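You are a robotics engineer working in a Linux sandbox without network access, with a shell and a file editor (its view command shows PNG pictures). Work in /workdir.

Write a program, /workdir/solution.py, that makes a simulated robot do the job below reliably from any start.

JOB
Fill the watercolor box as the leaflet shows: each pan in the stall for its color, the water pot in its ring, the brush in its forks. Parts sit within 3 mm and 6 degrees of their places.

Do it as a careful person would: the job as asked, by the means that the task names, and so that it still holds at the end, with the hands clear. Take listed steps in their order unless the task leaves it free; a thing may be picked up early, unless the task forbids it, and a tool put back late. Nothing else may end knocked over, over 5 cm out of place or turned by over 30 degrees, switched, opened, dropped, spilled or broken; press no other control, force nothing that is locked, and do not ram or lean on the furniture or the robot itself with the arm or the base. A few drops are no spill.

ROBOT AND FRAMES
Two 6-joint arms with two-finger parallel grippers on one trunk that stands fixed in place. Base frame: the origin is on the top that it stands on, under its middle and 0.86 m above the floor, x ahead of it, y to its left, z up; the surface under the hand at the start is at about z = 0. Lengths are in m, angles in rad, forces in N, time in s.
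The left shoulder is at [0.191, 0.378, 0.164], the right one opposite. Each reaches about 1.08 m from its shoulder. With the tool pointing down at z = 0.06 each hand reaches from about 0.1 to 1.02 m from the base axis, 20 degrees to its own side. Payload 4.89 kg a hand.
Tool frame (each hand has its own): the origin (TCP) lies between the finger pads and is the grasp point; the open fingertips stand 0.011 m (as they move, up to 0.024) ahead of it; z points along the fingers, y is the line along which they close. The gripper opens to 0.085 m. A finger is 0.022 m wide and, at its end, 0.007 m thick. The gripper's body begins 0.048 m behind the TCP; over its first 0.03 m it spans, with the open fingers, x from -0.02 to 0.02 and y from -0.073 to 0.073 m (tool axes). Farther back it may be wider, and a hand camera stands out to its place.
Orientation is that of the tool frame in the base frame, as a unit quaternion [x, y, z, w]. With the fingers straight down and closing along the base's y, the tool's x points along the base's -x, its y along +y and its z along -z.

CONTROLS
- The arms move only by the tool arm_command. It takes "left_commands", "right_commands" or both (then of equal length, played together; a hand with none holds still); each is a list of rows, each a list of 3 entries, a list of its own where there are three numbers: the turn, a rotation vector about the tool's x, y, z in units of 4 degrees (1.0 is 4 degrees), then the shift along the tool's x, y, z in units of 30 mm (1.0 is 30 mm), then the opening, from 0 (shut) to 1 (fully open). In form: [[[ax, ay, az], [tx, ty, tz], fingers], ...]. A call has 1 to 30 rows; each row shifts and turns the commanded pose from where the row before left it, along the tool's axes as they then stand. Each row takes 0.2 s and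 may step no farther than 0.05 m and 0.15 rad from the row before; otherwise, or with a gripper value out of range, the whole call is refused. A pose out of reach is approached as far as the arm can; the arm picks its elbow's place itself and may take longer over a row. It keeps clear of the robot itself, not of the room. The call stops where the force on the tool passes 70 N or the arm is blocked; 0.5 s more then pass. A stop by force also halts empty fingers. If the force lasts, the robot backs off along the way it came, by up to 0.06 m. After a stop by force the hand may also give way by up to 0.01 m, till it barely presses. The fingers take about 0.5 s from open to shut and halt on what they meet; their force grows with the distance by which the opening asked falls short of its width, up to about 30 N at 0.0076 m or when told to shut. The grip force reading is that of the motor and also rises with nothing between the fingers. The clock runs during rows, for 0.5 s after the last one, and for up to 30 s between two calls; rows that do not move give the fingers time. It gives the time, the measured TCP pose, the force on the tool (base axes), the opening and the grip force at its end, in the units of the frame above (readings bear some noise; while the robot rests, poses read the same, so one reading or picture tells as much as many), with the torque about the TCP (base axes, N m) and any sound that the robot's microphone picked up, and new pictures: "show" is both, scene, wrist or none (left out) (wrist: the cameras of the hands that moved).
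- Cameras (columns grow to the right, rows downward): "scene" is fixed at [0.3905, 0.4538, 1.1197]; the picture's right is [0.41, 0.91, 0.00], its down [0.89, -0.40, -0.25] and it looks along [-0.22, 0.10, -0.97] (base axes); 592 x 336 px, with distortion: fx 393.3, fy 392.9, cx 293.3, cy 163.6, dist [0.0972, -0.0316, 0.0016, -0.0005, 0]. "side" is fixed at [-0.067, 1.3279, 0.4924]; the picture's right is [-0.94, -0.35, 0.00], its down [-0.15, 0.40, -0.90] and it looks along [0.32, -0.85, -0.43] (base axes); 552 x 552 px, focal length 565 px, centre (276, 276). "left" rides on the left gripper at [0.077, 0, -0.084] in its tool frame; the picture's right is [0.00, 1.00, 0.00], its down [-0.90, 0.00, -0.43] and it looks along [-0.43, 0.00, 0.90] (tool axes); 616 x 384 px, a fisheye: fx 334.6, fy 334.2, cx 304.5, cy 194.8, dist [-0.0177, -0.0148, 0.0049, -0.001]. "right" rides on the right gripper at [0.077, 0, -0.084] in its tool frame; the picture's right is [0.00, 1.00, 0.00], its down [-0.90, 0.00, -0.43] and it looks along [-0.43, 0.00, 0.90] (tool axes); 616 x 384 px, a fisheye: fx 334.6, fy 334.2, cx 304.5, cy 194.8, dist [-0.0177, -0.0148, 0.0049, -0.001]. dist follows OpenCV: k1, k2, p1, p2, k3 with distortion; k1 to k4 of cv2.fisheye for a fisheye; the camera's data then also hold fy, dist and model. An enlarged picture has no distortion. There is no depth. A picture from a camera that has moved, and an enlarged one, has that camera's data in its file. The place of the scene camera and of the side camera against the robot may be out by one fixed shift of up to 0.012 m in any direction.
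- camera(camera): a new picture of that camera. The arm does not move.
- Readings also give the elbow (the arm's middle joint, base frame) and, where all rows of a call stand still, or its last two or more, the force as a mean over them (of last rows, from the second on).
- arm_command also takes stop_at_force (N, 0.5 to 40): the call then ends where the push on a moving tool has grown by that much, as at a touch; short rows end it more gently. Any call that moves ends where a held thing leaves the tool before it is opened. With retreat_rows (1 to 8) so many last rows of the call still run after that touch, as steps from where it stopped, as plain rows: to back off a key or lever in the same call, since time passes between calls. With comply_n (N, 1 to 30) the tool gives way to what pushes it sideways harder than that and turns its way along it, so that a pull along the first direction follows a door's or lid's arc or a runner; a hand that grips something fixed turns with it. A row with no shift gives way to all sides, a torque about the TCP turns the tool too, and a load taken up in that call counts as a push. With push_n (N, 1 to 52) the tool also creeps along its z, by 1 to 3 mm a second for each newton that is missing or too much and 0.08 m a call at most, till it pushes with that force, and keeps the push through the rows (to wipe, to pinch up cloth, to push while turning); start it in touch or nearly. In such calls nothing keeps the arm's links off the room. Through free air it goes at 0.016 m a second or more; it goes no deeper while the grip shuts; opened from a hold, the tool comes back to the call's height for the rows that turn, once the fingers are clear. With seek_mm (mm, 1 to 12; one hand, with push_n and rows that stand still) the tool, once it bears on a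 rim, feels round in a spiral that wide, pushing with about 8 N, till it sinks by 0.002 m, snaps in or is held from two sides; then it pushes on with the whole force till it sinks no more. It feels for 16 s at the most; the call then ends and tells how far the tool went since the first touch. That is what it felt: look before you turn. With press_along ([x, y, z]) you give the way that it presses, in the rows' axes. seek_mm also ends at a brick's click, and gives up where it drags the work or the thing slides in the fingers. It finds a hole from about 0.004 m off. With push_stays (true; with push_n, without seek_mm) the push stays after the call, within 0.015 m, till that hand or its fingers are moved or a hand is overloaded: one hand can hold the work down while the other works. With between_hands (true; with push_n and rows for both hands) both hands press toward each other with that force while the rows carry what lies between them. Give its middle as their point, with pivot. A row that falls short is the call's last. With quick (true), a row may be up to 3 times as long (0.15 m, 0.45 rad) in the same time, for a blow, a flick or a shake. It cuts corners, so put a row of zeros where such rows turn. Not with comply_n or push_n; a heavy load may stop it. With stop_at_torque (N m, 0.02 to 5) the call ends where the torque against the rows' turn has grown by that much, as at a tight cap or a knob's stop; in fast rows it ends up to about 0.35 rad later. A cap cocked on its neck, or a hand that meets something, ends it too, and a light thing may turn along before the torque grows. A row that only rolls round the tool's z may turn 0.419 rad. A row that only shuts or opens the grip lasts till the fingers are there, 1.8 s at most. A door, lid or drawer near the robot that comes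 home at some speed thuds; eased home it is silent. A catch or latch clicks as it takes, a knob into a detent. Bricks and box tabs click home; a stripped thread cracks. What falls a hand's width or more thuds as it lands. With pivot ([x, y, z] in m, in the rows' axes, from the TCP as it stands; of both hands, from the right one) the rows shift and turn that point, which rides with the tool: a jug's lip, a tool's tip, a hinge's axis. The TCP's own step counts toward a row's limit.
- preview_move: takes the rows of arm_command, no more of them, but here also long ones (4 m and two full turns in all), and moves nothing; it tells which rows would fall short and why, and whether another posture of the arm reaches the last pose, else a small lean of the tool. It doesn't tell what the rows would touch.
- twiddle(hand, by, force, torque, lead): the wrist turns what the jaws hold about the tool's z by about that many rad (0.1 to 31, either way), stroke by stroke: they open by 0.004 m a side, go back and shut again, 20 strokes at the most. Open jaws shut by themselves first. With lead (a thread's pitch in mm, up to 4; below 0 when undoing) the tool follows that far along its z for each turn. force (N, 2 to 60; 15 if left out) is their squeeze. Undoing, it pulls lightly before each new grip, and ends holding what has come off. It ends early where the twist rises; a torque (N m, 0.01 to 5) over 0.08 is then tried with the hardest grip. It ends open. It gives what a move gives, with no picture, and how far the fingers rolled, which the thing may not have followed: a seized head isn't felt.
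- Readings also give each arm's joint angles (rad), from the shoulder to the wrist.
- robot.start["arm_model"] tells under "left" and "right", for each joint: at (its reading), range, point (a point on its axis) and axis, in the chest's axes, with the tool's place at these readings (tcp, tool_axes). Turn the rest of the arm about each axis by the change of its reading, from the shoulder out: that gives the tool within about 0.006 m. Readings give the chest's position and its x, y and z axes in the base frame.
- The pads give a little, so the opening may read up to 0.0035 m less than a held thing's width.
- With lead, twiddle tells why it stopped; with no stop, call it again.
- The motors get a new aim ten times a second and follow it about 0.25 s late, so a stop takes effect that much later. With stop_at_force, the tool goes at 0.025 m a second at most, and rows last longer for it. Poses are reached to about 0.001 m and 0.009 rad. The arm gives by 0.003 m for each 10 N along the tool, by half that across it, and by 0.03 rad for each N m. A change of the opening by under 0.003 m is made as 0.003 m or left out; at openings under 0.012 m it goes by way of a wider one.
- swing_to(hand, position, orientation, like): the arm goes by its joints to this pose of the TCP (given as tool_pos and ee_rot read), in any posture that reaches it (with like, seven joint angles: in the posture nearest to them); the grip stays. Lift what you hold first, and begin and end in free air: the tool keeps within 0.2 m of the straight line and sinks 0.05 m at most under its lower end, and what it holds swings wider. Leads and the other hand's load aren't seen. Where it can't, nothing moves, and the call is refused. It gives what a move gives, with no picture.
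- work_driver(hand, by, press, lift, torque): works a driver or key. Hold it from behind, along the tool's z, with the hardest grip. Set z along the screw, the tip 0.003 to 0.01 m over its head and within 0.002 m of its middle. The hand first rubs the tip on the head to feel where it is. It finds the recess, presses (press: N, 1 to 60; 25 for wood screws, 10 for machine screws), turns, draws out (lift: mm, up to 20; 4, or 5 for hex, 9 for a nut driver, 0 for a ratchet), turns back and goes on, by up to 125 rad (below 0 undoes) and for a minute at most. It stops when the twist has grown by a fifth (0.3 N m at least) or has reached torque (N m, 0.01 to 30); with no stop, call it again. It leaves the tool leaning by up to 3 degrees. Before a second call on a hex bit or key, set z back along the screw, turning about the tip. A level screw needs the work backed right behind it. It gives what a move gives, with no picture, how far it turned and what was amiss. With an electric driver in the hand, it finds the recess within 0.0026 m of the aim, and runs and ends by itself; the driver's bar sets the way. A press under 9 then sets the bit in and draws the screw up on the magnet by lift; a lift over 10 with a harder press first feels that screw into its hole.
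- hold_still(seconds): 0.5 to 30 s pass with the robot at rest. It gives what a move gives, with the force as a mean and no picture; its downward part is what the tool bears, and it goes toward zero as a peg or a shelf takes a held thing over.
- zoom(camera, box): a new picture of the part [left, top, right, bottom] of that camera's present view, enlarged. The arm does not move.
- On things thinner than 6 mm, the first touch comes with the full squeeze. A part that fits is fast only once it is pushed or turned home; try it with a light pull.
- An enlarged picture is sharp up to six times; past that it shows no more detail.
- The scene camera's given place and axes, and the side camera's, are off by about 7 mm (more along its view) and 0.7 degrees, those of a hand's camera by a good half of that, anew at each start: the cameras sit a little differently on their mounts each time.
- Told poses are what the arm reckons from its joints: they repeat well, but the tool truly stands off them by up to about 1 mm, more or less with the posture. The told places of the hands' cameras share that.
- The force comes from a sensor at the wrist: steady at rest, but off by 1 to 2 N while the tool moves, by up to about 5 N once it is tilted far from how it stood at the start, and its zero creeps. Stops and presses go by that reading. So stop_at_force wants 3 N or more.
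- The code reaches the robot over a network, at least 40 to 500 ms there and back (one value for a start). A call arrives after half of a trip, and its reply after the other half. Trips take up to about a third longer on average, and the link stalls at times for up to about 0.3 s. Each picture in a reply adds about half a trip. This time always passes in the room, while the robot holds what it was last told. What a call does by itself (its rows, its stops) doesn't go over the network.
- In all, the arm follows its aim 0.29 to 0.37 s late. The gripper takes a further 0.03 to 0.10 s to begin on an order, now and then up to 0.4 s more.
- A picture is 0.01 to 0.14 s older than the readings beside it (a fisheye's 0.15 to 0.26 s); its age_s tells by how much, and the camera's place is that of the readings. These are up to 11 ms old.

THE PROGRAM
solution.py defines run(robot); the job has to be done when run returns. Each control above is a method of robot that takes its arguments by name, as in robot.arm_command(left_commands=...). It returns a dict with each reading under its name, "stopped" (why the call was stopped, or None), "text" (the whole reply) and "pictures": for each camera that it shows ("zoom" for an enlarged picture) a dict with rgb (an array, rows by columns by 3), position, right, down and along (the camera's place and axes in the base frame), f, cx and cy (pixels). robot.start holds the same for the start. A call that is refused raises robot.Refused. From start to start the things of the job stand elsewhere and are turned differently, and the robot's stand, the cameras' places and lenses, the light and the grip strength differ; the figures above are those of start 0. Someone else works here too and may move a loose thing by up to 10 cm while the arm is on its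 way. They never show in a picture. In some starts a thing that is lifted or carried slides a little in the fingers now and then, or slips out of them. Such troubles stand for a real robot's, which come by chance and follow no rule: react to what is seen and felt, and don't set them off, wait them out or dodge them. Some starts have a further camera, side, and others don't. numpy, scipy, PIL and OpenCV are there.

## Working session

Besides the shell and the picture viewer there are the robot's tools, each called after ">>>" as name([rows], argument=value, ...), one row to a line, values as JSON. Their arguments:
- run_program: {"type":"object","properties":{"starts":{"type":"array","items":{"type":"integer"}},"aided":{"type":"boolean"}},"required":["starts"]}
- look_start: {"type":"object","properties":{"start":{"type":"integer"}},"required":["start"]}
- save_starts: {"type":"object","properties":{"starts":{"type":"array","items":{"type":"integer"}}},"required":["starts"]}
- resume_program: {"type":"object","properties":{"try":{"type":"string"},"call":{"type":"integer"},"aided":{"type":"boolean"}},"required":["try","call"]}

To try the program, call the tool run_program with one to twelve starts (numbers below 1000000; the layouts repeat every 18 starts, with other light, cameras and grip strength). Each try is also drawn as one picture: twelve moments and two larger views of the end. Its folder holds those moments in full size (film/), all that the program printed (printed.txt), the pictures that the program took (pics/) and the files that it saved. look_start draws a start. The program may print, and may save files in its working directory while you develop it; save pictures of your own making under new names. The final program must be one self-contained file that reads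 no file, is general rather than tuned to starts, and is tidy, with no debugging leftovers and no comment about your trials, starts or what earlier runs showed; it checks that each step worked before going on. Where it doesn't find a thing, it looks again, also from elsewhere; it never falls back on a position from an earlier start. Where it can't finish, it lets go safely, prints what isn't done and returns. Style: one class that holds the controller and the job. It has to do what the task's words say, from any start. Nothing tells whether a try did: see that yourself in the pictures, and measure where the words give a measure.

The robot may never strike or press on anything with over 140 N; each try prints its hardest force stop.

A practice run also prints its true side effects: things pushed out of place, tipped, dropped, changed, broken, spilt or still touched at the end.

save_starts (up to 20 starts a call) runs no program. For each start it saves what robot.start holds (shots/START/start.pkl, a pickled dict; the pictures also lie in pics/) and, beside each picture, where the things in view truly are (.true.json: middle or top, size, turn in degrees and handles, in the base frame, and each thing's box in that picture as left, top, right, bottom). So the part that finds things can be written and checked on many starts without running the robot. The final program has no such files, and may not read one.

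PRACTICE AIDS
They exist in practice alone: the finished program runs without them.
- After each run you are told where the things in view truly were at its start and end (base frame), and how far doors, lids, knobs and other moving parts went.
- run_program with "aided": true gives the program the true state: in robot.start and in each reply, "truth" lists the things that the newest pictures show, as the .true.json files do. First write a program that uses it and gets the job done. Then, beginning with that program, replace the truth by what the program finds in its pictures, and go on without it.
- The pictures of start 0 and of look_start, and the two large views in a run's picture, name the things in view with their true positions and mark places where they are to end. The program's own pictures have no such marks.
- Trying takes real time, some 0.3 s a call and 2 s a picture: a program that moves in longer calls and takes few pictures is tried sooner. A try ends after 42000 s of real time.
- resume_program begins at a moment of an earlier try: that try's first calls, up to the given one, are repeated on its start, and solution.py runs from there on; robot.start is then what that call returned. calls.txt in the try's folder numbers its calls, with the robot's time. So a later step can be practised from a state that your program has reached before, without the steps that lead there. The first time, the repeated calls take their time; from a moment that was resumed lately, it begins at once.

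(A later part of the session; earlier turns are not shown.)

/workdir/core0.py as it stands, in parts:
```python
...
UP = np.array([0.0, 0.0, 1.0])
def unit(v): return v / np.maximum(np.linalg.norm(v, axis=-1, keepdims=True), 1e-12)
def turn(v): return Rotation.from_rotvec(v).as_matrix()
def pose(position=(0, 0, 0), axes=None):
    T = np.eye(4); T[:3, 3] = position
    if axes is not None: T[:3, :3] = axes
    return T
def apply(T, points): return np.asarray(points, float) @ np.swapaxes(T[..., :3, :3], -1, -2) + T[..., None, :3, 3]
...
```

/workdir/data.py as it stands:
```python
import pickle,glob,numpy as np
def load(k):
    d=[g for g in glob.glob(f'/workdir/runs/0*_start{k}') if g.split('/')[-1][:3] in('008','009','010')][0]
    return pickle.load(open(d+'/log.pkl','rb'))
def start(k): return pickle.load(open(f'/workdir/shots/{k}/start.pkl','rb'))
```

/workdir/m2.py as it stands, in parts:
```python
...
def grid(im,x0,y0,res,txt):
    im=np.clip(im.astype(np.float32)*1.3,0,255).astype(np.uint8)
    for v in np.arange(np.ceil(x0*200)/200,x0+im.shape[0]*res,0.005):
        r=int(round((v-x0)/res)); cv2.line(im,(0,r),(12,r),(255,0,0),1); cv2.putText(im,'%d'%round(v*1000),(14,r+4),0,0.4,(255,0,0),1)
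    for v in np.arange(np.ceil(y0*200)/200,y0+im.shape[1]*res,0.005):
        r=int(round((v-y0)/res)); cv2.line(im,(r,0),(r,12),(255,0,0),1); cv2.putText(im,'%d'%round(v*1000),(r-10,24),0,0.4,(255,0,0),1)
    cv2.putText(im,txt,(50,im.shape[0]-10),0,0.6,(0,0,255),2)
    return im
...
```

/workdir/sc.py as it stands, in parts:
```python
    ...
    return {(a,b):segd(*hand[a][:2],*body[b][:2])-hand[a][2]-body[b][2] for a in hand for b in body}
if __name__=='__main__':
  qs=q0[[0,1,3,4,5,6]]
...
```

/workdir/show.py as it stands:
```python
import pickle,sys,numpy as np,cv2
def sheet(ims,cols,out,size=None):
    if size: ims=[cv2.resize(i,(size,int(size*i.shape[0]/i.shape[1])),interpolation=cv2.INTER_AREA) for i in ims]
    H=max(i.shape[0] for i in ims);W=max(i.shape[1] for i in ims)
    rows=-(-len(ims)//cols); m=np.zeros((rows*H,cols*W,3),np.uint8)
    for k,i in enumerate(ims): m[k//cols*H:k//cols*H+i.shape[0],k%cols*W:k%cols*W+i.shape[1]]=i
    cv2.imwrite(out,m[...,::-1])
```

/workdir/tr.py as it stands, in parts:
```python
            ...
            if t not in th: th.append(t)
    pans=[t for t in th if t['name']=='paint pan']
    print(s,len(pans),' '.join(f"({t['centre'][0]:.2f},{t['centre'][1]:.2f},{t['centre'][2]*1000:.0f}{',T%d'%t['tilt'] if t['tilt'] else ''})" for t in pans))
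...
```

View /workdir/viz/a.png

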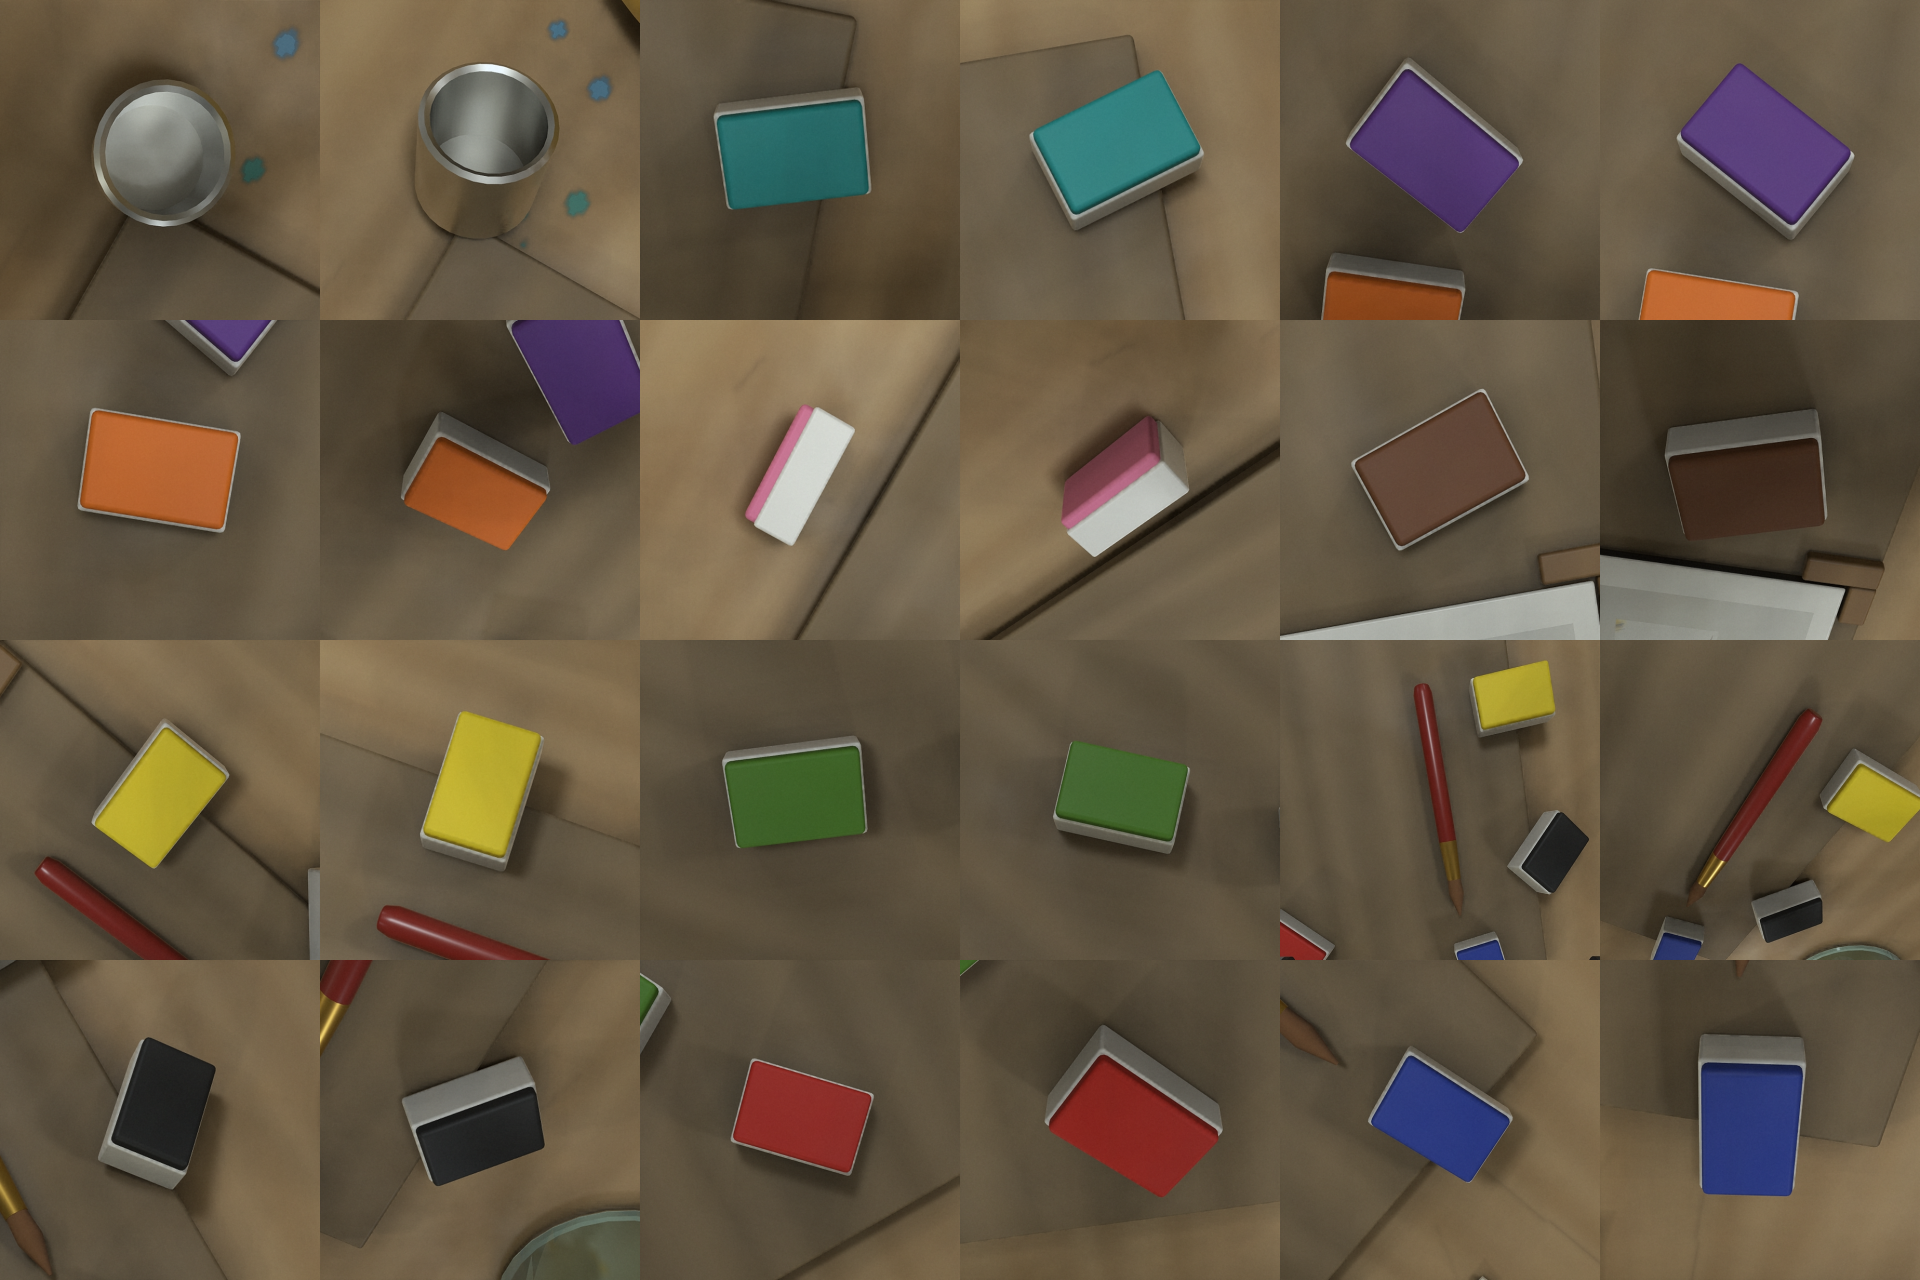

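```bash
cd /workdir && cat > c1.py <<'E'
from data import *
import cv2
def proj(p,X):
    R=np.c_[p['right'],p['down'],p['along']]; Y=(np.atleast_2d(X)-p['position'])@R
    return Y[:,:2]/Y[:,2:]*p['f']+[p['cx'],p['cy']]
def patch(p,X,r=6):
    u,v=proj(p,X)[0].astype(int)
    if not(r<=u<p['rgb'].shape[1]-r and r<=v<p['rgb'].shape[0]-r): return None
    return np.median(p['rgb'][v-r:v+r,u-r:u+r].reshape(-1,3),0)
np.set_printoptions(precision=2,suppress=True,linewidth=200)
import matplotlib; matplotlib.use('Agg'); import matplotlib.pyplot as plt
fig,ax=plt.subplots(1,2,figsize=(18,9))
def ch(c): l=np.log(c+8.); return np.array([l[0]-l[1],l[2]-l[1]])
for k in range(18):
    log,tr=load(k)
    W=[patch(e['pic'],[0.305,y,0.012]) for e in log if e['tag'] in('szoom',) for y in (0.43,0.5,0.6)]
    W=np.array([w for w in W if w is not None and w.max()<245]); w=np.median([ch(x) for x in W],0)
    print(k,np.median(W,0),w,np.std([ch(x) for x in W],0))
    for e in log:
        if e['tag']=='part' and e['thing']['name']=='paint pan':
            c=patch(e['pic'],np.add(e['thing']['centre'],[0,0,0.007]),15); b=np.median(e['pic']['rgb'].reshape(-1,3),0)
            ax[0].scatter(*(ch(c)-w),c=[c/255]); ax[0].scatter(*(ch(b)-w),c=[b/255],marker='x')
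            ax[1].scatter((ch(c)-w)[0],np.log(c.mean()/b.mean()),c=[c/255])
        if e['tag']=='szoom':
            for t in tr:
                if t['name']=='paint pan':
                    c=patch(e['pic'],np.add(t['centre'],[0,0,0.007]),4)
                    if c is not None: ax[0].scatter(*(ch(c)-w),c=[c/255],marker='+')
ax[0].grid();ax[1].grid();plt.tight_layout();plt.savefig('viz/a.png',dpi=80)
E
python c1.py
```

```text
Traceback (most recent call last):
  File "/workdir/c1.py", line 11, in <module>
    import matplotlib; matplotlib.use('Agg'); import matplotlib.pyplot as plt
    ^^^^^^^^^^^^^^^^^
ModuleNotFoundError: No module named 'matplotlib'
```

View /workdir/viz/a.png

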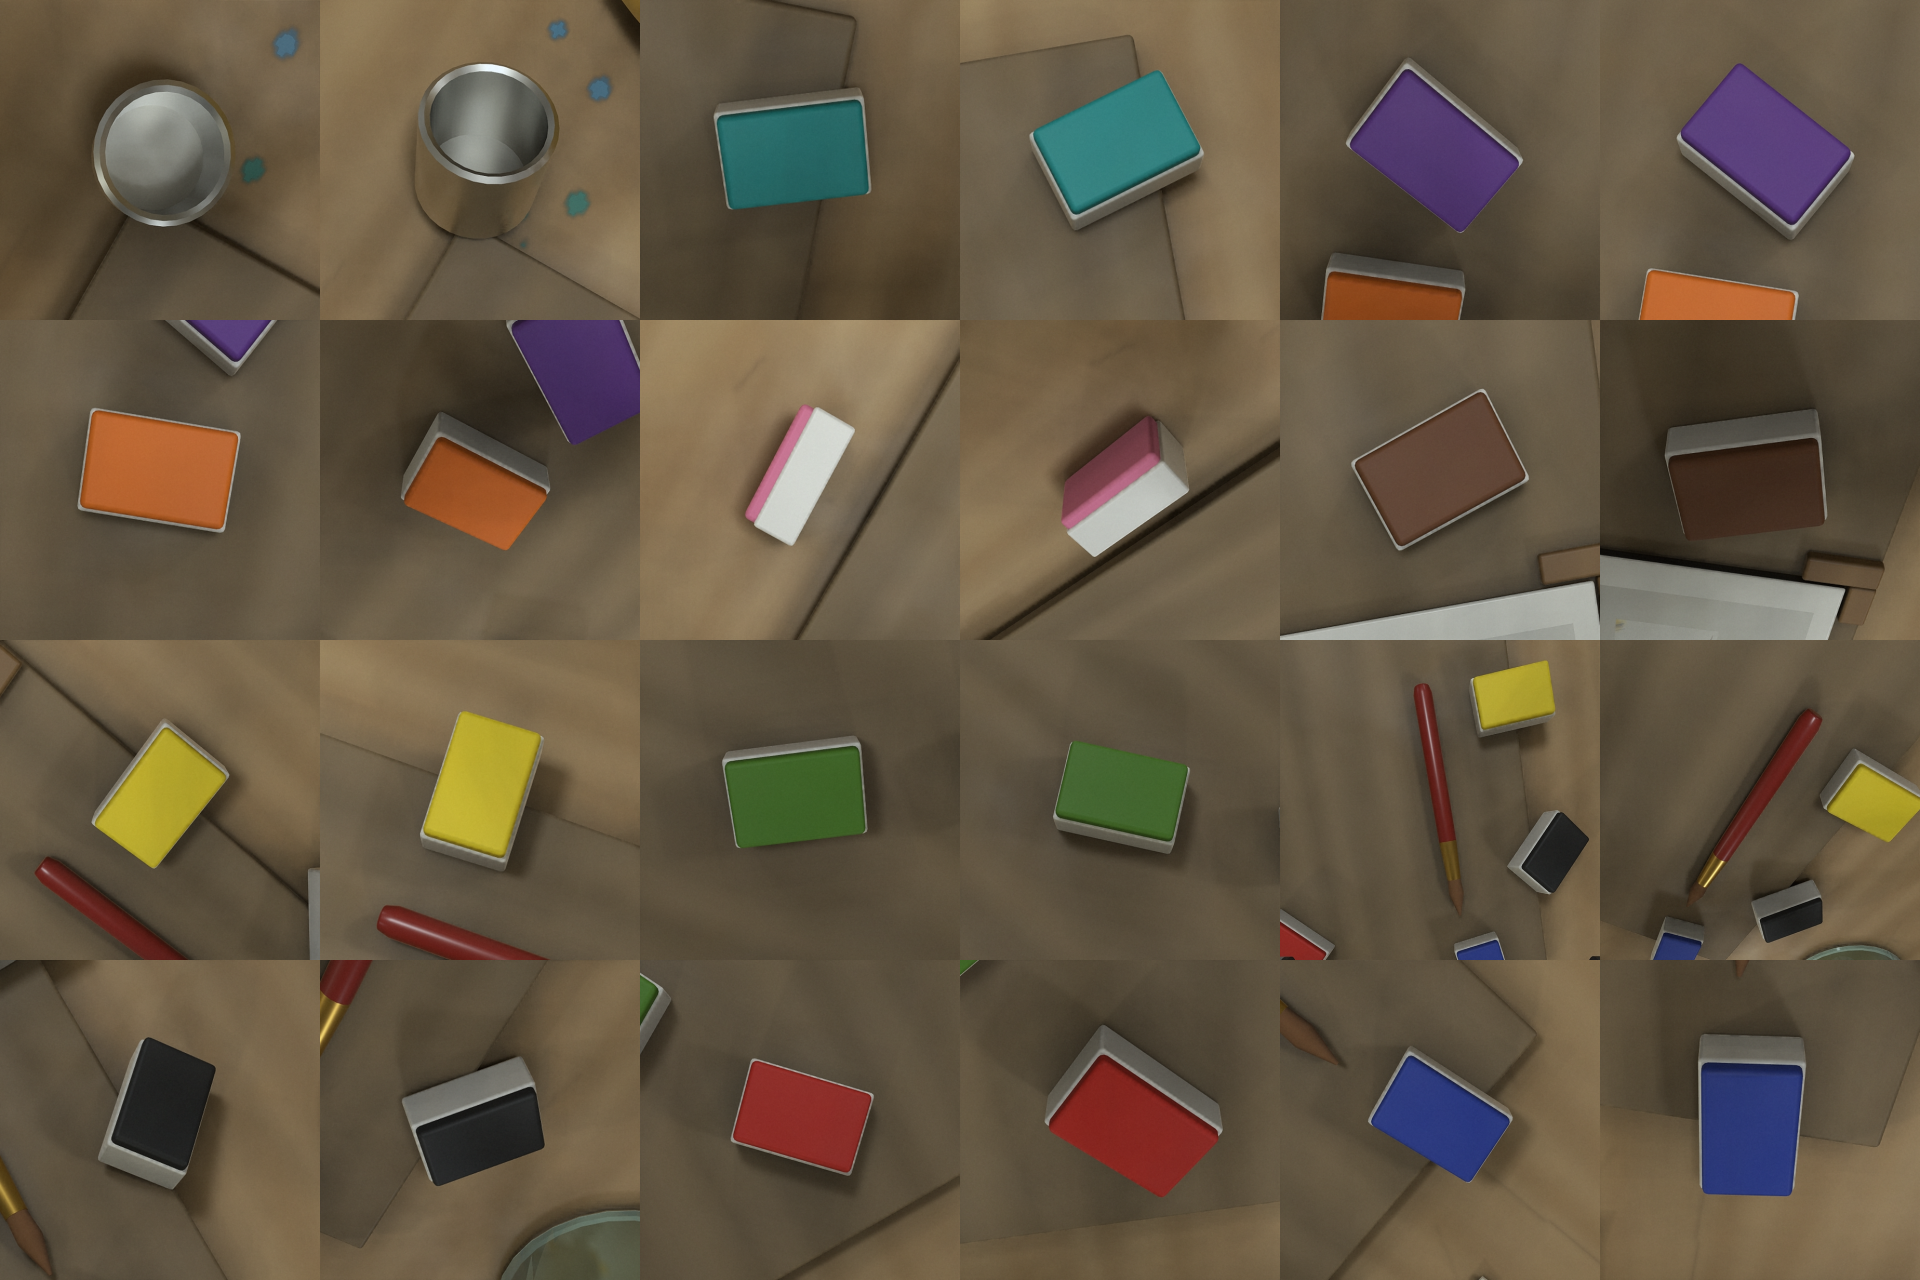

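```bash
cd /workdir && python - <<'E'
s=open('c1.py').read()
s=s.replace("import matplotlib; matplotlib.use('Agg'); import matplotlib.pyplot as plt\nfig,ax=plt.subplots(1,2,figsize=(18,9))","""im=np.full((900,900,3),255,np.uint8)
P=lambda q:(int(350+q[0]*300),int(450-q[1]*300))
for g in np.arange(-1.5,2,0.25):
    cv2.line(im,P((g,-2)),P((g,2)),(0,0,0) if g==0 else(220,220,220));cv2.line(im,P((-2,g)),P((2,g)),(0,0,0) if g==0 else(220,220,220))
def dot(q,c,m): cv2.drawMarker(im,P(q),[int(x) for x in c[::-1]],m,6)""")
s=s.replace("ax[0].scatter(*(ch(c)-w),c=[c/255]); ax[0].scatter(*(ch(b)-w),c=[b/255],marker='x')","dot(ch(c)-w,c,cv2.MARKER_SQUARE);dot(ch(b)-w,b,cv2.MARKER_TILTED_CROSS)")
s=s.replace("            ax[1].scatter((ch(c)-w)[0],np.log(c.mean()/b.mean()),c=[c/255])\n","")
s=s.replace("ax[0].scatter(*(ch(c)-w),c=[c/255],marker='+')","dot(ch(c)-w,c,cv2.MARKER_CROSS)")
s=s.replace("ax[0].grid();ax[1].grid();plt.tight_layout();plt.savefig('viz/a.png',dpi=80)","cv2.imwrite('viz/c.png',im)")
open('c1.py','w').write(s)
E
python c1.py
```

```text
0 [180. 172. 154.] [ 0.04 -0.11] [0.01 0.02]
1 [208.  189.  163.5] [ 0.09 -0.14] [0.   0.01]
2 [229.  208.5 182. ] [ 0.09 -0.13] [0.01 0.01]
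3 [224.5 220.5 205. ] [ 0.02 -0.07] [0.01 0.01]
4 [169.5 164.  148. ] [ 0.03 -0.1 ] [0.01 0.02]
5 [229.  213.5 189. ] [ 0.07 -0.12] [0.01 0.01]
6 [217.  195.5 170. ] [ 0.1  -0.13] [0. 0.]
7 [197.  176.5 155.5] [ 0.11 -0.12] [0.01 0.01]
8 [170.5 161.5 139.5] [ 0.05 -0.14] [0.01 0.02]
9 [213. 209. 193.] [ 0.02 -0.08] [0. 0.]
10 [209.5  204.75 193.75] [ 0.02 -0.05] [0.   0.01]
11 [179.  172.  157.5] [ 0.04 -0.08] [0.01 0.01]
12 [194.25 179.   155.25] [ 0.08 -0.14] [0.02 0.02]
13 [204.5 195.  177. ] [ 0.05 -0.09] [0.01 0.01]
14 [150. 152. 145.] [-0.02 -0.04] [0.01 0.02]
15 [227. 209. 182.] [ 0.08 -0.14] [0.   0.01]
16 [210.5 194.5 166. ] [ 0.08 -0.15] [0.02 0.02]
17 [200. 178. 153.] [ 0.11 -0.16] [0.   0.01]
```

View /workdir/viz/c.png

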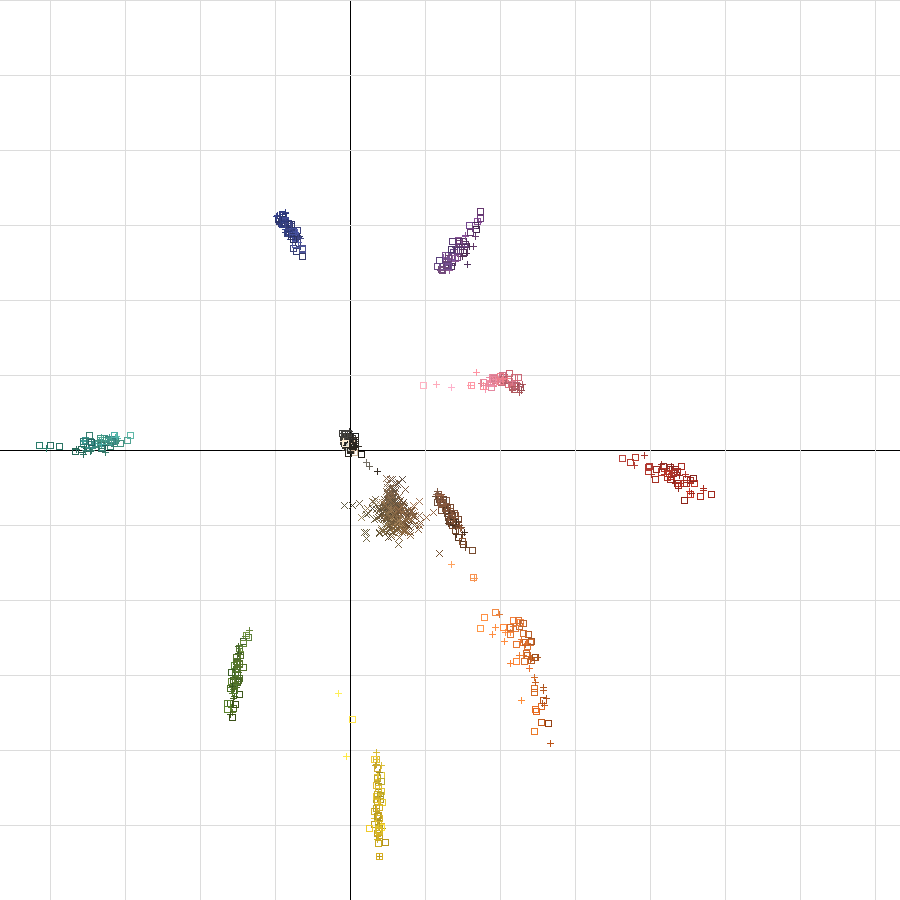

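```bash
cd /workdir
python -c "
from data import *
from show import sheet
import cv2
ims=[]
for k,j,(x,y) in ((3,0,(0,120)),(3,3,(90,20)),(3,3,(380,440)),(13,0,(0,120)),(7,3,(90,20)),(3,6,(180,30))):
    log,tr=load(k)
    im=[e['pic']['rgb'] for e in log if e['tag']=='calib'][j]
    c=(im[y:y+170,x:x+170]/255.)**0.6*255
    ims.append(cv2.resize(c.astype('uint8'),None,fx=3,fy=3,interpolation=cv2.INTER_CUBIC))
sheet(ims,3,'viz/a.png')
"
```

```text
(no output)
```

View /workdir/viz/a.png

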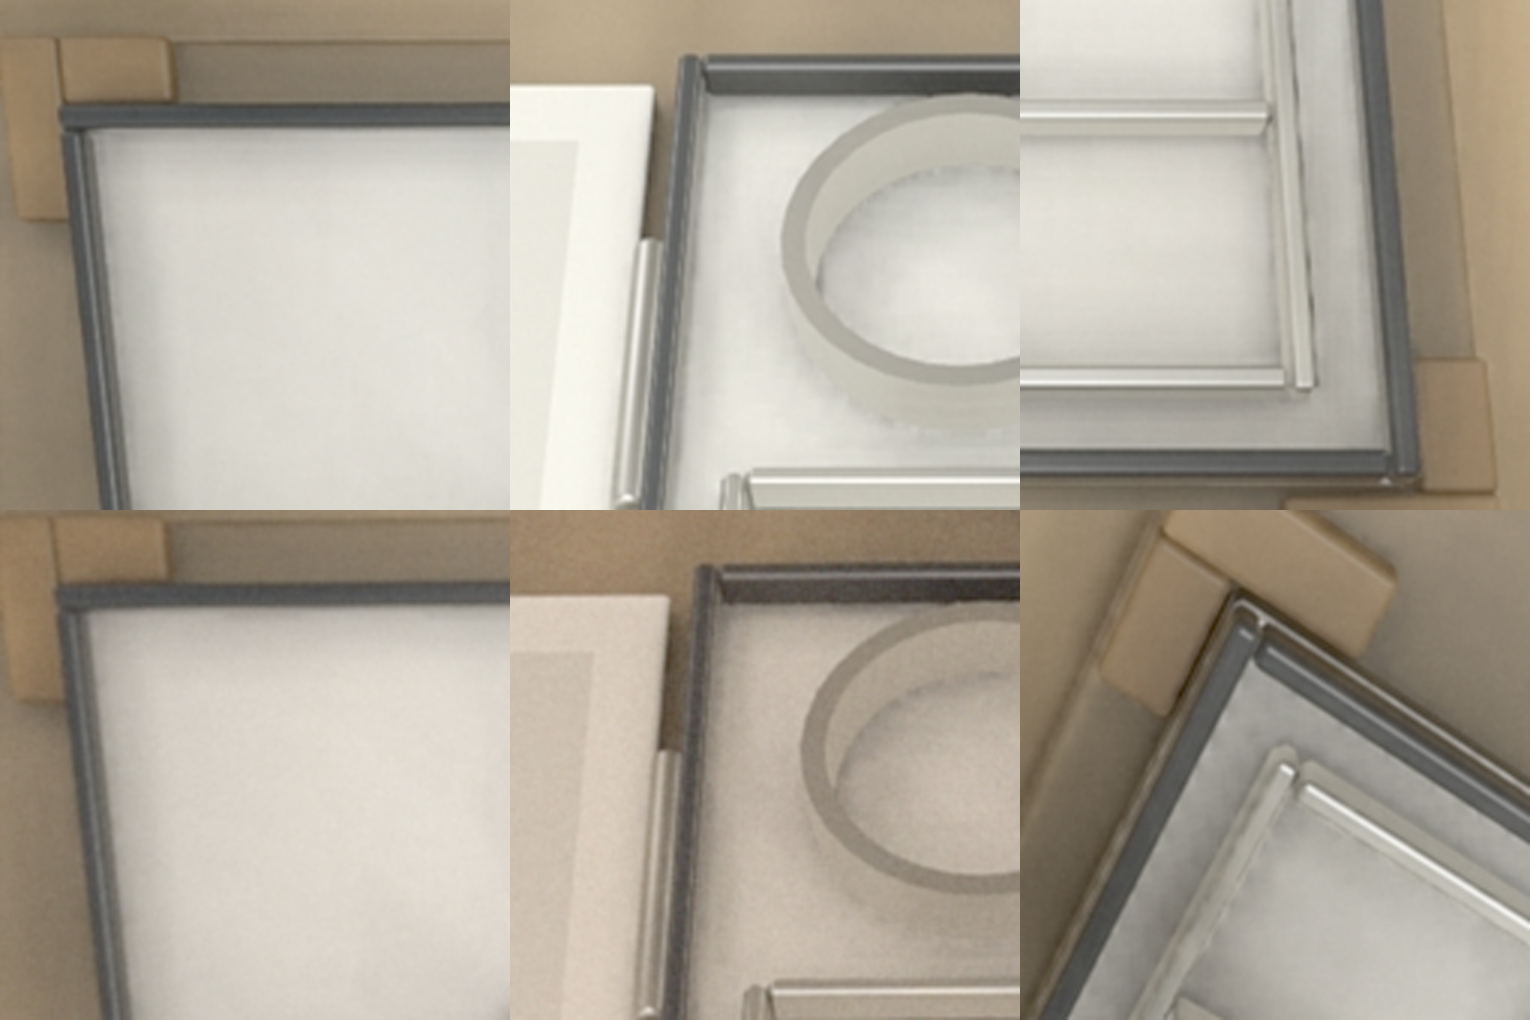

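```bash
cd /workdir && cat > v0.py <<'E'
from core0 import *
from types import SimpleNamespace as NS
from data import *
def moved(p): return pose(p[:3],turn(p[3:]))
def mkview(p):
    rgb=cv2.GaussianBlur(p['rgb'].astype(np.float32),(0,0),1.0)
    return NS(rgb=rgb,grey=rgb.mean(2),log=np.log(rgb+8),T=pose(p['position'],np.c_[p['right'],p['down'],p['along']]),f=p['f'],c=np.array([p['cx'],p['cy']]))
def project(v,X,D):
    Y=apply(np.linalg.inv(v.T@D),X); return Y[...,:2]/Y[...,2:]*v.f+v.c
def sample(im,uv): return cv2.remap(im,uv.astype(np.float32),None,cv2.INTER_LINEAR,borderMode=cv2.BORDER_REPLICATE)
def edges(im,uv,n,reach):
    st=np.arange(-reach-2,reach+3.); t=n[:,::-1]*[1,-1]
    prof=np.mean([sample(im,(uv+k*t)[:,None]+st[:,None]*n[:,None]) for k in(-3,-1,1,3)],0)
    sl=(prof[:,:-2]-prof[:,2:])/2
    k=1+np.argmax(sl[:,1:-1]*np.exp(-0.5*(st[2:-2]/reach)**2),1); i=np.arange(len(uv))
    a,b,c=sl[i,k-1],sl[i,k],sl[i,k+1]
    return st[1+k]+np.clip(0.5*(c-a)/np.maximum(2*b-a-c,1e-6),-1,1),b
E
cat > g1.py <<'E'
from v0 import *
from scipy.sparse import lil_matrix
import sys
np.set_printoptions(precision=2,suppress=True,linewidth=200)
# line: (axis normal 0/1, coordinate, lo, hi, sign of bright side, z when the camera is on the bright side, z when on the dark side)
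L=[(0,.1715,.42,.62,1,.012,.016),(0,.2895,.42,.62,-1,.012,.016),(1,.4145,.18,.28,1,.012,.016),(1,.6255,.18,.28,-1,.012,.016),
   (0,.391,.435,.605,-1,.012,.009),(1,.412,.30,.365,1,.012,.009),(1,.628,.30,.365,-1,.012,.009)]
L=np.array(L)
def pts(L,j,t,side):
    ax,c,lo,hi,sg,zb,zd=L[j].T; a=lo+(hi-lo)*t
    return np.c_[np.where(ax==0,c,a),np.where(ax==0,a,c),np.where(side,zb,zd)]-[.28,.52,0]
def marks(v,B,D,reach,L):
    j=np.repeat(np.arange(len(L)),24); t=np.tile(np.linspace(0,1,24),len(L))
    cam=apply(np.linalg.inv(B),(v.T@D)[None,:3,3])[0]+[.28,.52,0]
    ax=L[j,0].astype(int); side=(cam[ax]-L[j,1])*L[j,4]>0
    X=apply(B,pts(L,j,t,side)); uv=project(v,X,D)
    tn=unit(project(v,apply(B,pts(L,j,t+0.01,side)),D)-uv); n=tn[:,::-1]*[1,-1]
    out=project(v,X-0.001*L[j,4:5]*B[:3,:3].T[ax],D)-uv; n*=np.sign((out*n).sum(1))[:,None]
    o,s=edges(v.grey,uv,n,reach); ok=(uv>5).all(1)&(uv<610).all(1)&(s>1.0)
    return j[ok],t[ok],side[ok],(uv+o[:,None]*n)[ok],n[ok]
def calib(V,L):
    B=pose([.28,.52,0]);D=np.eye(4);p=np.zeros(10)
    get=lambda p:(pose(np.add([.28,.52,0],p[6:9]),turn(UP*p[9])),moved(p[:6]))
    for reach in(25,12,5,3):
        B,D=get(p);M=[marks(v,B,D,reach,L) for v in V]
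        def res(p):
            B,D=get(p)
            return np.concatenate([((project(v,apply(B,pts(L,*m[:3])),D)-m[3])*m[4]).sum(1) for v,m in zip(V,M)]+[p[:6]/[.004,.004,.004,.008,.008,.008]])
        r=least_squares(res,p,loss='cauchy',f_scale=reach/4,x_scale=1e-3);p=r.x
    return p,get(p),M,r.fun
if __name__=='__main__':
    acc={};out=[]
    for k in range(18):
        log,tr=load(k);V=[mkview(e['pic']) for e in log if e['tag']=='calib']
        p,(B,D),M,f=calib(V,L);print(k,p*1000,np.median(abs(f)))
        for z in(.012,.0175,.02):
            x,y=np.meshgrid(np.arange(.16,.40,.0002),np.arange(.40,.64,.0002),indexing='ij')
            for v in V[:1]+V[2:3]+V[4:5]:
                im=sample(v.rgb,project(v,apply(B,np.stack([x-.28,y-.52,z+0*x],-1)),D));acc[z]=acc.get(z,0)+im/54
    for z in acc: cv2.imwrite(f'viz/ortho{z}.png',acc[z][...,::-1])
E
time python g1.py
```

```text
0 [-3.49 -1.21 -8.1  -1.1  -2.36  2.02  0.82 -0.81 -0.13  0.23] 0.396989900274243
1 [-4.06 -1.48  3.94 -1.34 -7.22  4.74 -0.54 -0.57 -0.59 -3.48] 0.46065762426880835
2 [ 0.54 -0.09  2.22 -1.26 -9.17  7.71 -1.27  0.16 -0.39 -1.8 ] 0.5606662171400077
3 [ 2.15 -0.33  0.03  0.17 -0.38  1.22 -0.55 -0.95 -0.35 -0.73] 0.5075487423452001
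4 [-2.6   1.46 -0.01 -7.41 -4.39  1.81 -0.58 -1.03  0.14  0.94] 0.48844343665161005
5 [ 1.72  0.71  6.5  -1.62  6.17  0.88  0.2  -0.2   0.43 -2.35] 0.4734456448732374
6 [ 2.82 -0.73 -6.77  4.32 -2.65  1.51  1.45 -0.55 -0.19 -0.9 ] 0.3843556036921745
7 [-1.2  -1.3   1.89  0.87 -2.54 11.83  0.83  0.92  0.6  -4.28] 0.4077376877395009
8 [ 2.43  0.63 -2.23 -3.1  -6.42  9.47 -0.04 -0.15  0.11 -2.91] 0.5401937662740195
9 [ 0.88 -2.18  1.56 -5.04 -4.92  5.87 -0.57 -0.5   0.02 -2.64] 0.5178620908945353
10 [-2.93 -5.46 -4.81  0.48  1.99 -2.48 -0.02 -1.83 -0.34 -1.51] 0.3964226260559955
11 [ 1.67  1.6   7.95 -4.2  -0.17  5.4  -1.12 -1.18  0.03 -3.87] 0.5178320751542822
12 [  1.37  -1.86  -6.37 -10.98  -5.95  -0.72   0.8   -0.86   0.54  -4.93] 0.40437412524022287
13 [ 1.44  1.53 -0.56 -5.76 -1.56  6.38 -0.86  0.28 -0.01  0.29] 0.47872532198389994
14 [-0.37  1.4   7.91 -3.97  5.93  4.2  -0.18  0.4  -0.45 -0.88] 0.5023641749122401
15 [-0.78  1.61 -0.31  5.51  0.01  0.91  0.09 -1.87  0.05 -4.01] 0.586810881517011
16 [ 0.79 -2.34  3.68  4.58  1.34 -0.08 -0.32 -0.14  0.2  -4.87] 0.41463920173540086
17 [ 4.4   3.21  4.84 -9.9  -2.71 -4.69  0.82  2.09 -0.18 10.64] 0.649111720407267[ WARN:0@37.745] global loadsave.cpp:1063 imwrite_ Unsupported depth image for selected encoder is fallbacked to CV_8U.

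real	0m38.233s
user	0m41.514s
sys	0m5.079s
```

View /workdir/viz/ortho0.012.png

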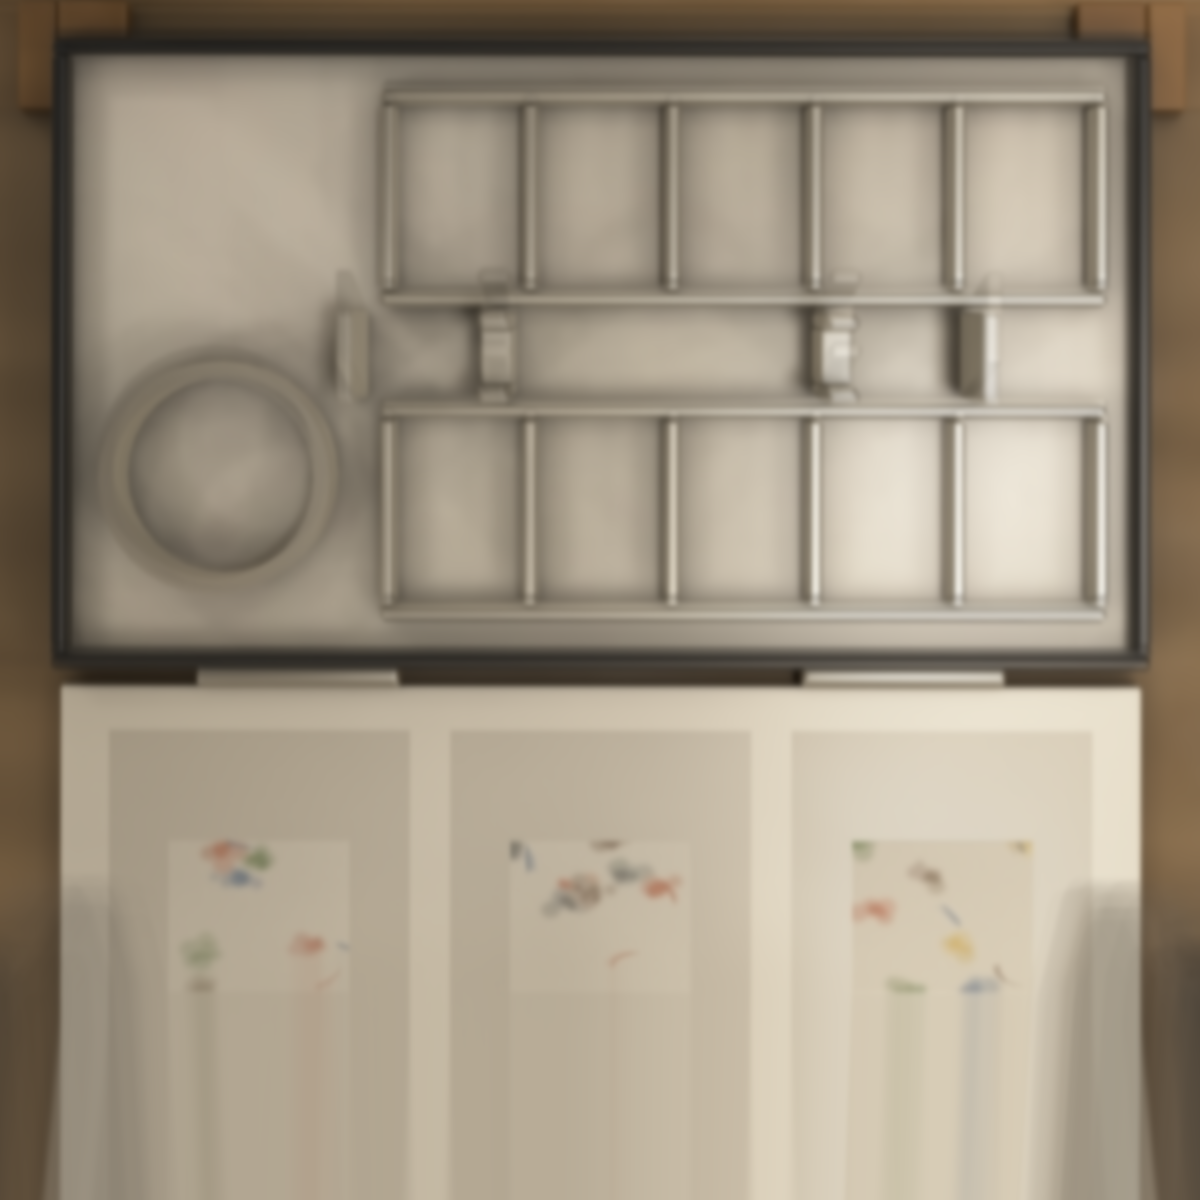

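```bash
cd /workdir && python -c "
import cv2,numpy as np
from scipy.signal import find_peaks
im=cv2.imread('viz/ortho0.012.png').astype(float).mean(2)
def pk(pr,o):
    g=np.gradient(pr); i,_=find_peaks(abs(g),height=0.8)
    print([(round(o+k*0.2,1),round(g[k],1)) for k in i.tolist()])
pk(im[:,150:170].mean(1),160)
pk(im[720:760].mean(0),400)
pk(im[120:200].mean(0),400)
" | sed 's/np.float64//g'
```

```text
[(160.4, (-1.0)), (162.6, (-0.9)), (165.6, (-1.4)), (167.8, (-1.6)), (170.8, (9.4)), (174.8, (1.3)), (175.4, (1.4)), (176.0, (1.3)), (178.6, (1.0)), (179.0, (1.0)), (231.4, (-1.8)), (232.2, (-1.8)), (239.6, (-1.0)), (240.0, (-1.0)), (265.6, (-0.9)), (269.8, (1.1)), (275.8, (1.7)), (285.8, (-1.9)), (286.4, (-1.8)), (287.6, (-1.6)), (289.0, (-5.9)), (290.8, (-3.9)), (293.2, (-0.9)), (294.6, (-0.9)), (297.0, (14.5)), (306.0, (-2.2))]
[(412.2, (15.7)), (421.6, (-2.2)), (481.8, (2.3)), (490.0, (-2.1)), (550.2, (2.2)), (558.2, (-2.0)), (618.4, (1.9)), (628.0, (-19.2))]
[(410.2, (-4.1)), (412.0, (2.8)), (414.6, (8.5)), (418.6, (1.1)), (420.2, (1.3)), (420.6, (1.4)), (421.2, (1.5)), (470.4, (-1.0)), (471.0, (-1.0)), (472.4, (-0.9)), (475.0, (-3.9)), (477.4, (4.0)), (478.4, (-2.8)), (481.0, (2.0)), (484.0, (0.9)), (484.6, (0.9)), (485.2, (0.9)), (498.8, (-1.0)), (500.0, (-0.9)), (503.4, (-6.3)), (505.2, (6.2)), (506.8, (-3.9)), (509.0, (2.0)), (513.4, (0.8)), (526.6, (-1.0)), (527.2, (-1.0)), (531.6, (-7.5)), (533.8, (8.7)), (535.4, (-6.1)), (536.6, (2.1)), (537.8, (1.5)), (541.4, (0.9)), (554.8, (-1.1)), (555.2, (-1.1)), (556.8, (-1.0)), (559.8, (-7.2)), (561.2, (3.4)), (562.4, (10.7)), (563.8, (-7.1)), (565.0, (3.3)), (583.0, (-0.9)), (583.4, (-1.0)), (584.6, (-0.9)), (588.0, (-8.6)), (589.4, (3.4)), (591.0, (12.8)), (592.4, (-8.1)), (593.4, (3.8)), (611.4, (-1.0)), (612.8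, (-0.8)), (616.2, (-9.5)), (617.4, (4.5)), (619.6, (12.7)), (621.0, (-12.3)), (622.2, (2.8)), (625.0, (-9.4)), (628.2, (4.6)), (629.2, (-1.2)), (630.4, (4.4))]
```

```bash
cd /workdir && cat > g2.py <<'E'
import g1
from g1 import *
L=[(0,.1715,.42,.62,1,.012,.016),(0,.2905,.42,.62,-1,.012,.016),(1,.4145,.18,.28,1,.012,.016),(1,.6255,.18,.28,-1,.012,.016),
   (0,.391,.435,.605,-1,.012,.012),(1,.412,.30,.365,1,.012,.012),(1,.628,.30,.365,-1,.012,.012),(0,.297,.485,.555,1,.012,.012)]
for y0,y1 in((.4217,.4818),(.49,.55),(.5582,.6183)):
    L+=[(1,y0,.31,.378,-1,.012,.012),(1,y1,.31,.378,1,.012,.012),(0,.306,y0+.004,y1-.004,-1,.012,.012),(0,.382,y0+.004,y1-.004,1,.012,.012)]
L=np.array(L)
if __name__=='__main__':
    ALL=[]
    for k in range(18):
        log,tr=load(k);V=[mkview(e['pic']) for e in log if e['tag']=='calib']
        p,(B,D),M,f=calib(V,L[:7])
        for e in log:
            if e['tag']=='szoom' and .4<e['tool'][1,3]<.7: V.append(mkview(e['pic']))
        for v in V:
            q=np.r_[0,0,0,0,0,0.]
            for reach in(6,3,3):
                m=marks(v,B@moved(q),D,reach,L)
                q=least_squares(lambda q:np.r_[((project(v,apply(B@moved(q),pts(L,*m[:3])),D)-m[3])*m[4]).sum(1),q/[.002,.002,.002,.005,.005,.005]],q,loss='cauchy',f_scale=.5,x_scale=1e-3).x
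            ALL.append((k,NS(T=v.T,f=v.f,c=v.c),B,D,q,m))
    pickle.dump(ALL,open('g2.pkl','wb'))
E
time python g2.py && cat > g3.py <<'E'
from g2 import *
ALL=pickle.load(open('g2.pkl','rb'))
# linearised joint fit: per-view pose, per-line coordinate and two heights
nL=len(L);H=np.zeros((3*nL,3*nL));g=np.zeros(3*nL);Ls=L.copy()
for it in range(4):
    H[:]=0;g[:]=0;R=[]
    for n,(k,v,B,D,q,m) in enumerate(ALL):
        f=lambda q,Lx:((project(v,apply(B@moved(q),pts(Lx,*m[:3])),D)-m[3])*m[4]).sum(1)
        q=least_squares(lambda q:np.r_[f(q,Ls),q/[.002,.002,.002,.005,.005,.005]],q,loss='cauchy',f_scale=.5,x_scale=1e-3).x;ALL[n]=(k,v,B,D,q,m)
        r=f(q,Ls);w=1/np.sqrt(1+(r/.5)**2);R.append(np.c_[m[0],m[2],r])
        Jq=np.stack([(f(q+1e-5*e,Ls)-r)/1e-5 for e in np.eye(6)],1)*w[:,None]
        Jg=np.zeros((len(r),3*nL))
        for c,col in enumerate((1,5,6)):
            Lx=Ls.copy();Lx[:,col]+=1e-5;Jg[np.arange(len(r)),3*m[0]+c]=(f(q,Lx)-r)/1e-5*w
        Pq=np.diag(1/np.array([.002,.002,.002,.005,.005,.005]))*5
        A=Jq.T@Jq+Pq@Pq;S=np.linalg.solve(A,Jq.T@Jg)
        H+=Jg.T@Jg-Jg.T@Jq@S;g+=Jg.T@(r*w)-S.T@(Jq.T@(r*w)+Pq@Pq@q)
    P=np.full((nL,3),1/.002);P[8:,1:]=1/1e-5;P[5:8,0]=1/1e-5;P=P.ravel()**2*10
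    d=-np.linalg.solve(H+np.diag(P),g+P*(Ls-L)[:,[1,5,6]].ravel()).reshape(-1,3);Ls[:,[1,5,6]]+=d
R=np.concatenate(R)
for j in range(nL): print(j,Ls[j,[1,5,6]]*1000,[(int(((R[:,0]==j)&(R[:,1]==s)).sum()),round(float(np.median(abs(R[(R[:,0]==j)&(R[:,1]==s),2]))),2)) for s in(1,0)])
Q=np.array([a[4] for a in ALL]);print(Q.reshape(18,9,6).mean(0)*1000);print(Q.reshape(18,9,6).std(0)*1000)
pickle.dump((ALL,Ls),open('g3.pkl','wb'))
E
python g3.py 2>&1 | grep -v -i warn
```

```text
  return _methods._mean(a, axis=axis, dtype=dtype,
  ret = ret.dtype.type(ret / rcount)
0 [170.94  11.66  18.03] [(3267, 0.22), (431, 0.24)]
1 [289.94  12.53  16.46] [(3218, 0.29), (509, 0.08)]
2 [414.67  12.15  16.  ] [(3456, 0.1), (0, nan)]
3 [625.28  11.35  15.47] [(2136, 0.36), (1298, 0.07)]
4 [390.92  11.53  12.  ] [(1432, 0.11), (0, nan)]
5 [412.   11.5  12. ] [(2742, 0.05), (0, nan)]
6 [628.    12.03  10.66] [(1676, 0.1), (467, 0.17)]
7 [297.    10.55  11.82] [(432, 0.09), (3456, 0.12)]
8 [421.78  12.    12.  ] [(288, 0.07), (1836, 0.07)]
9 [481.9  12.   12. ] [(2427, 0.05), (788, 0.07)]
10 [305.78  12.    12.  ] [(2900, 0.08), (432, 0.06)]
11 [383.95  12.    12.  ] [(0, nan), (1632, 0.11)]
12 [489.96  12.    12.  ] [(787, 0.07), (2353, 0.05)]
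13 [550.1  12.   12. ] [(1323, 0.05), (1458, 0.07)]
14 [305.86  12.    12.  ] [(2862, 0.05), (432, 0.06)]
15 [384.  12.  12.] [(0, nan), (1690, 0.13)]
16 [558.16  12.    12.  ] [(1388, 0.07), (1287, 0.05)]
17 [618.31  12.    12.  ] [(764, 0.07), (1014, 0.1)]
18 [305.94  12.    12.  ] [(2916, 0.08), (340, 0.08)]
19 [384.11  12.    12.  ] [(0, nan), (940, 0.08)]
[[ 0.52  0.01  0.36 -0.8  -0.61 -1.19]
 [ 0.37 -0.06  0.15 -0.9  -0.68 -0.26]
 [ 0.4  -0.03  0.19 -1.92 -1.19 -0.9 ]
 [ 0.32  0.3   0.69  1.49  0.47 -1.81]
 [ 0.43  0.06  0.33 -1.76  3.04 -1.58]
 [ 0.4   0.17  0.37 -0.56  0.22 -1.08]
 [ 0.37  0.08  0.22  0.73 -1.32 -0.72]
 [ 0.28 -0.16 -0.12  0.85 -2.7  -0.71]
 [ 0.55  0.42 -0.05 -1.07 -1.52 -1.93]]
[[0.12 0.12 0.15 1.58 1.39 0.53]
 [0.21 0.14 0.24 1.7  1.98 0.81]
 [0.18 0.22 0.16 2.33 1.41 1.1 ]
 [0.22 0.27 0.22 2.01 2.67 1.37]
 [0.21 0.08 0.12 1.85 2.11 0.65]
 [0.15 0.07 0.17 1.12 1.22 0.62]
 [0.22 0.15 0.15 0.97 1.91 1.09]
 [0.32 0.24 0.25 2.03 1.36 0.73]
 [0.62 0.27 0.29 1.75 1.79 0.68]]
real	0m14.269s
user	0m19.427s
sys	0m0.639s
```

```bash
cd /workdir && cat > g4.py <<'E'
from g2 import *
ALL,Ls=pickle.load(open('g3.pkl','rb'))
Z=(.012,.016,.0175,.02,.024,.03,.032);acc={z:0 for z in Z}
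x,y=np.meshgrid(np.arange(.165,.296,.0002),np.arange(.408,.632,.0002),indexing='ij')
for k in range(0,18):
    log,tr=load(k);V=[mkview(e['pic']) for e in log if e['tag']=='calib']
    for v,(k_,_,B,D,q,m) in zip(V,ALL[9*k:]):
        for z in Z:
            im=np.log(8+sample(v.grey,project(v,apply(B@moved(q),np.stack([x-.28,y-.52,z+0*x],-1)),D)))
            acc[z]=acc[z]+np.sqrt(np.hypot(*np.gradient(cv2.GaussianBlur(im,(0,0),1))))/126
pickle.dump(acc,open('g4.pkl','wb'))
from show import sheet
sheet([np.dstack([np.clip(acc[z]*1300,0,255).astype('uint8')]*3) for z in(.0175,.02,.03,.032)],2,'viz/a.png',900)
E
time python g4.py
```

```text
real	0m57.849s
user	0m59.039s
sys	0m2.032s
```

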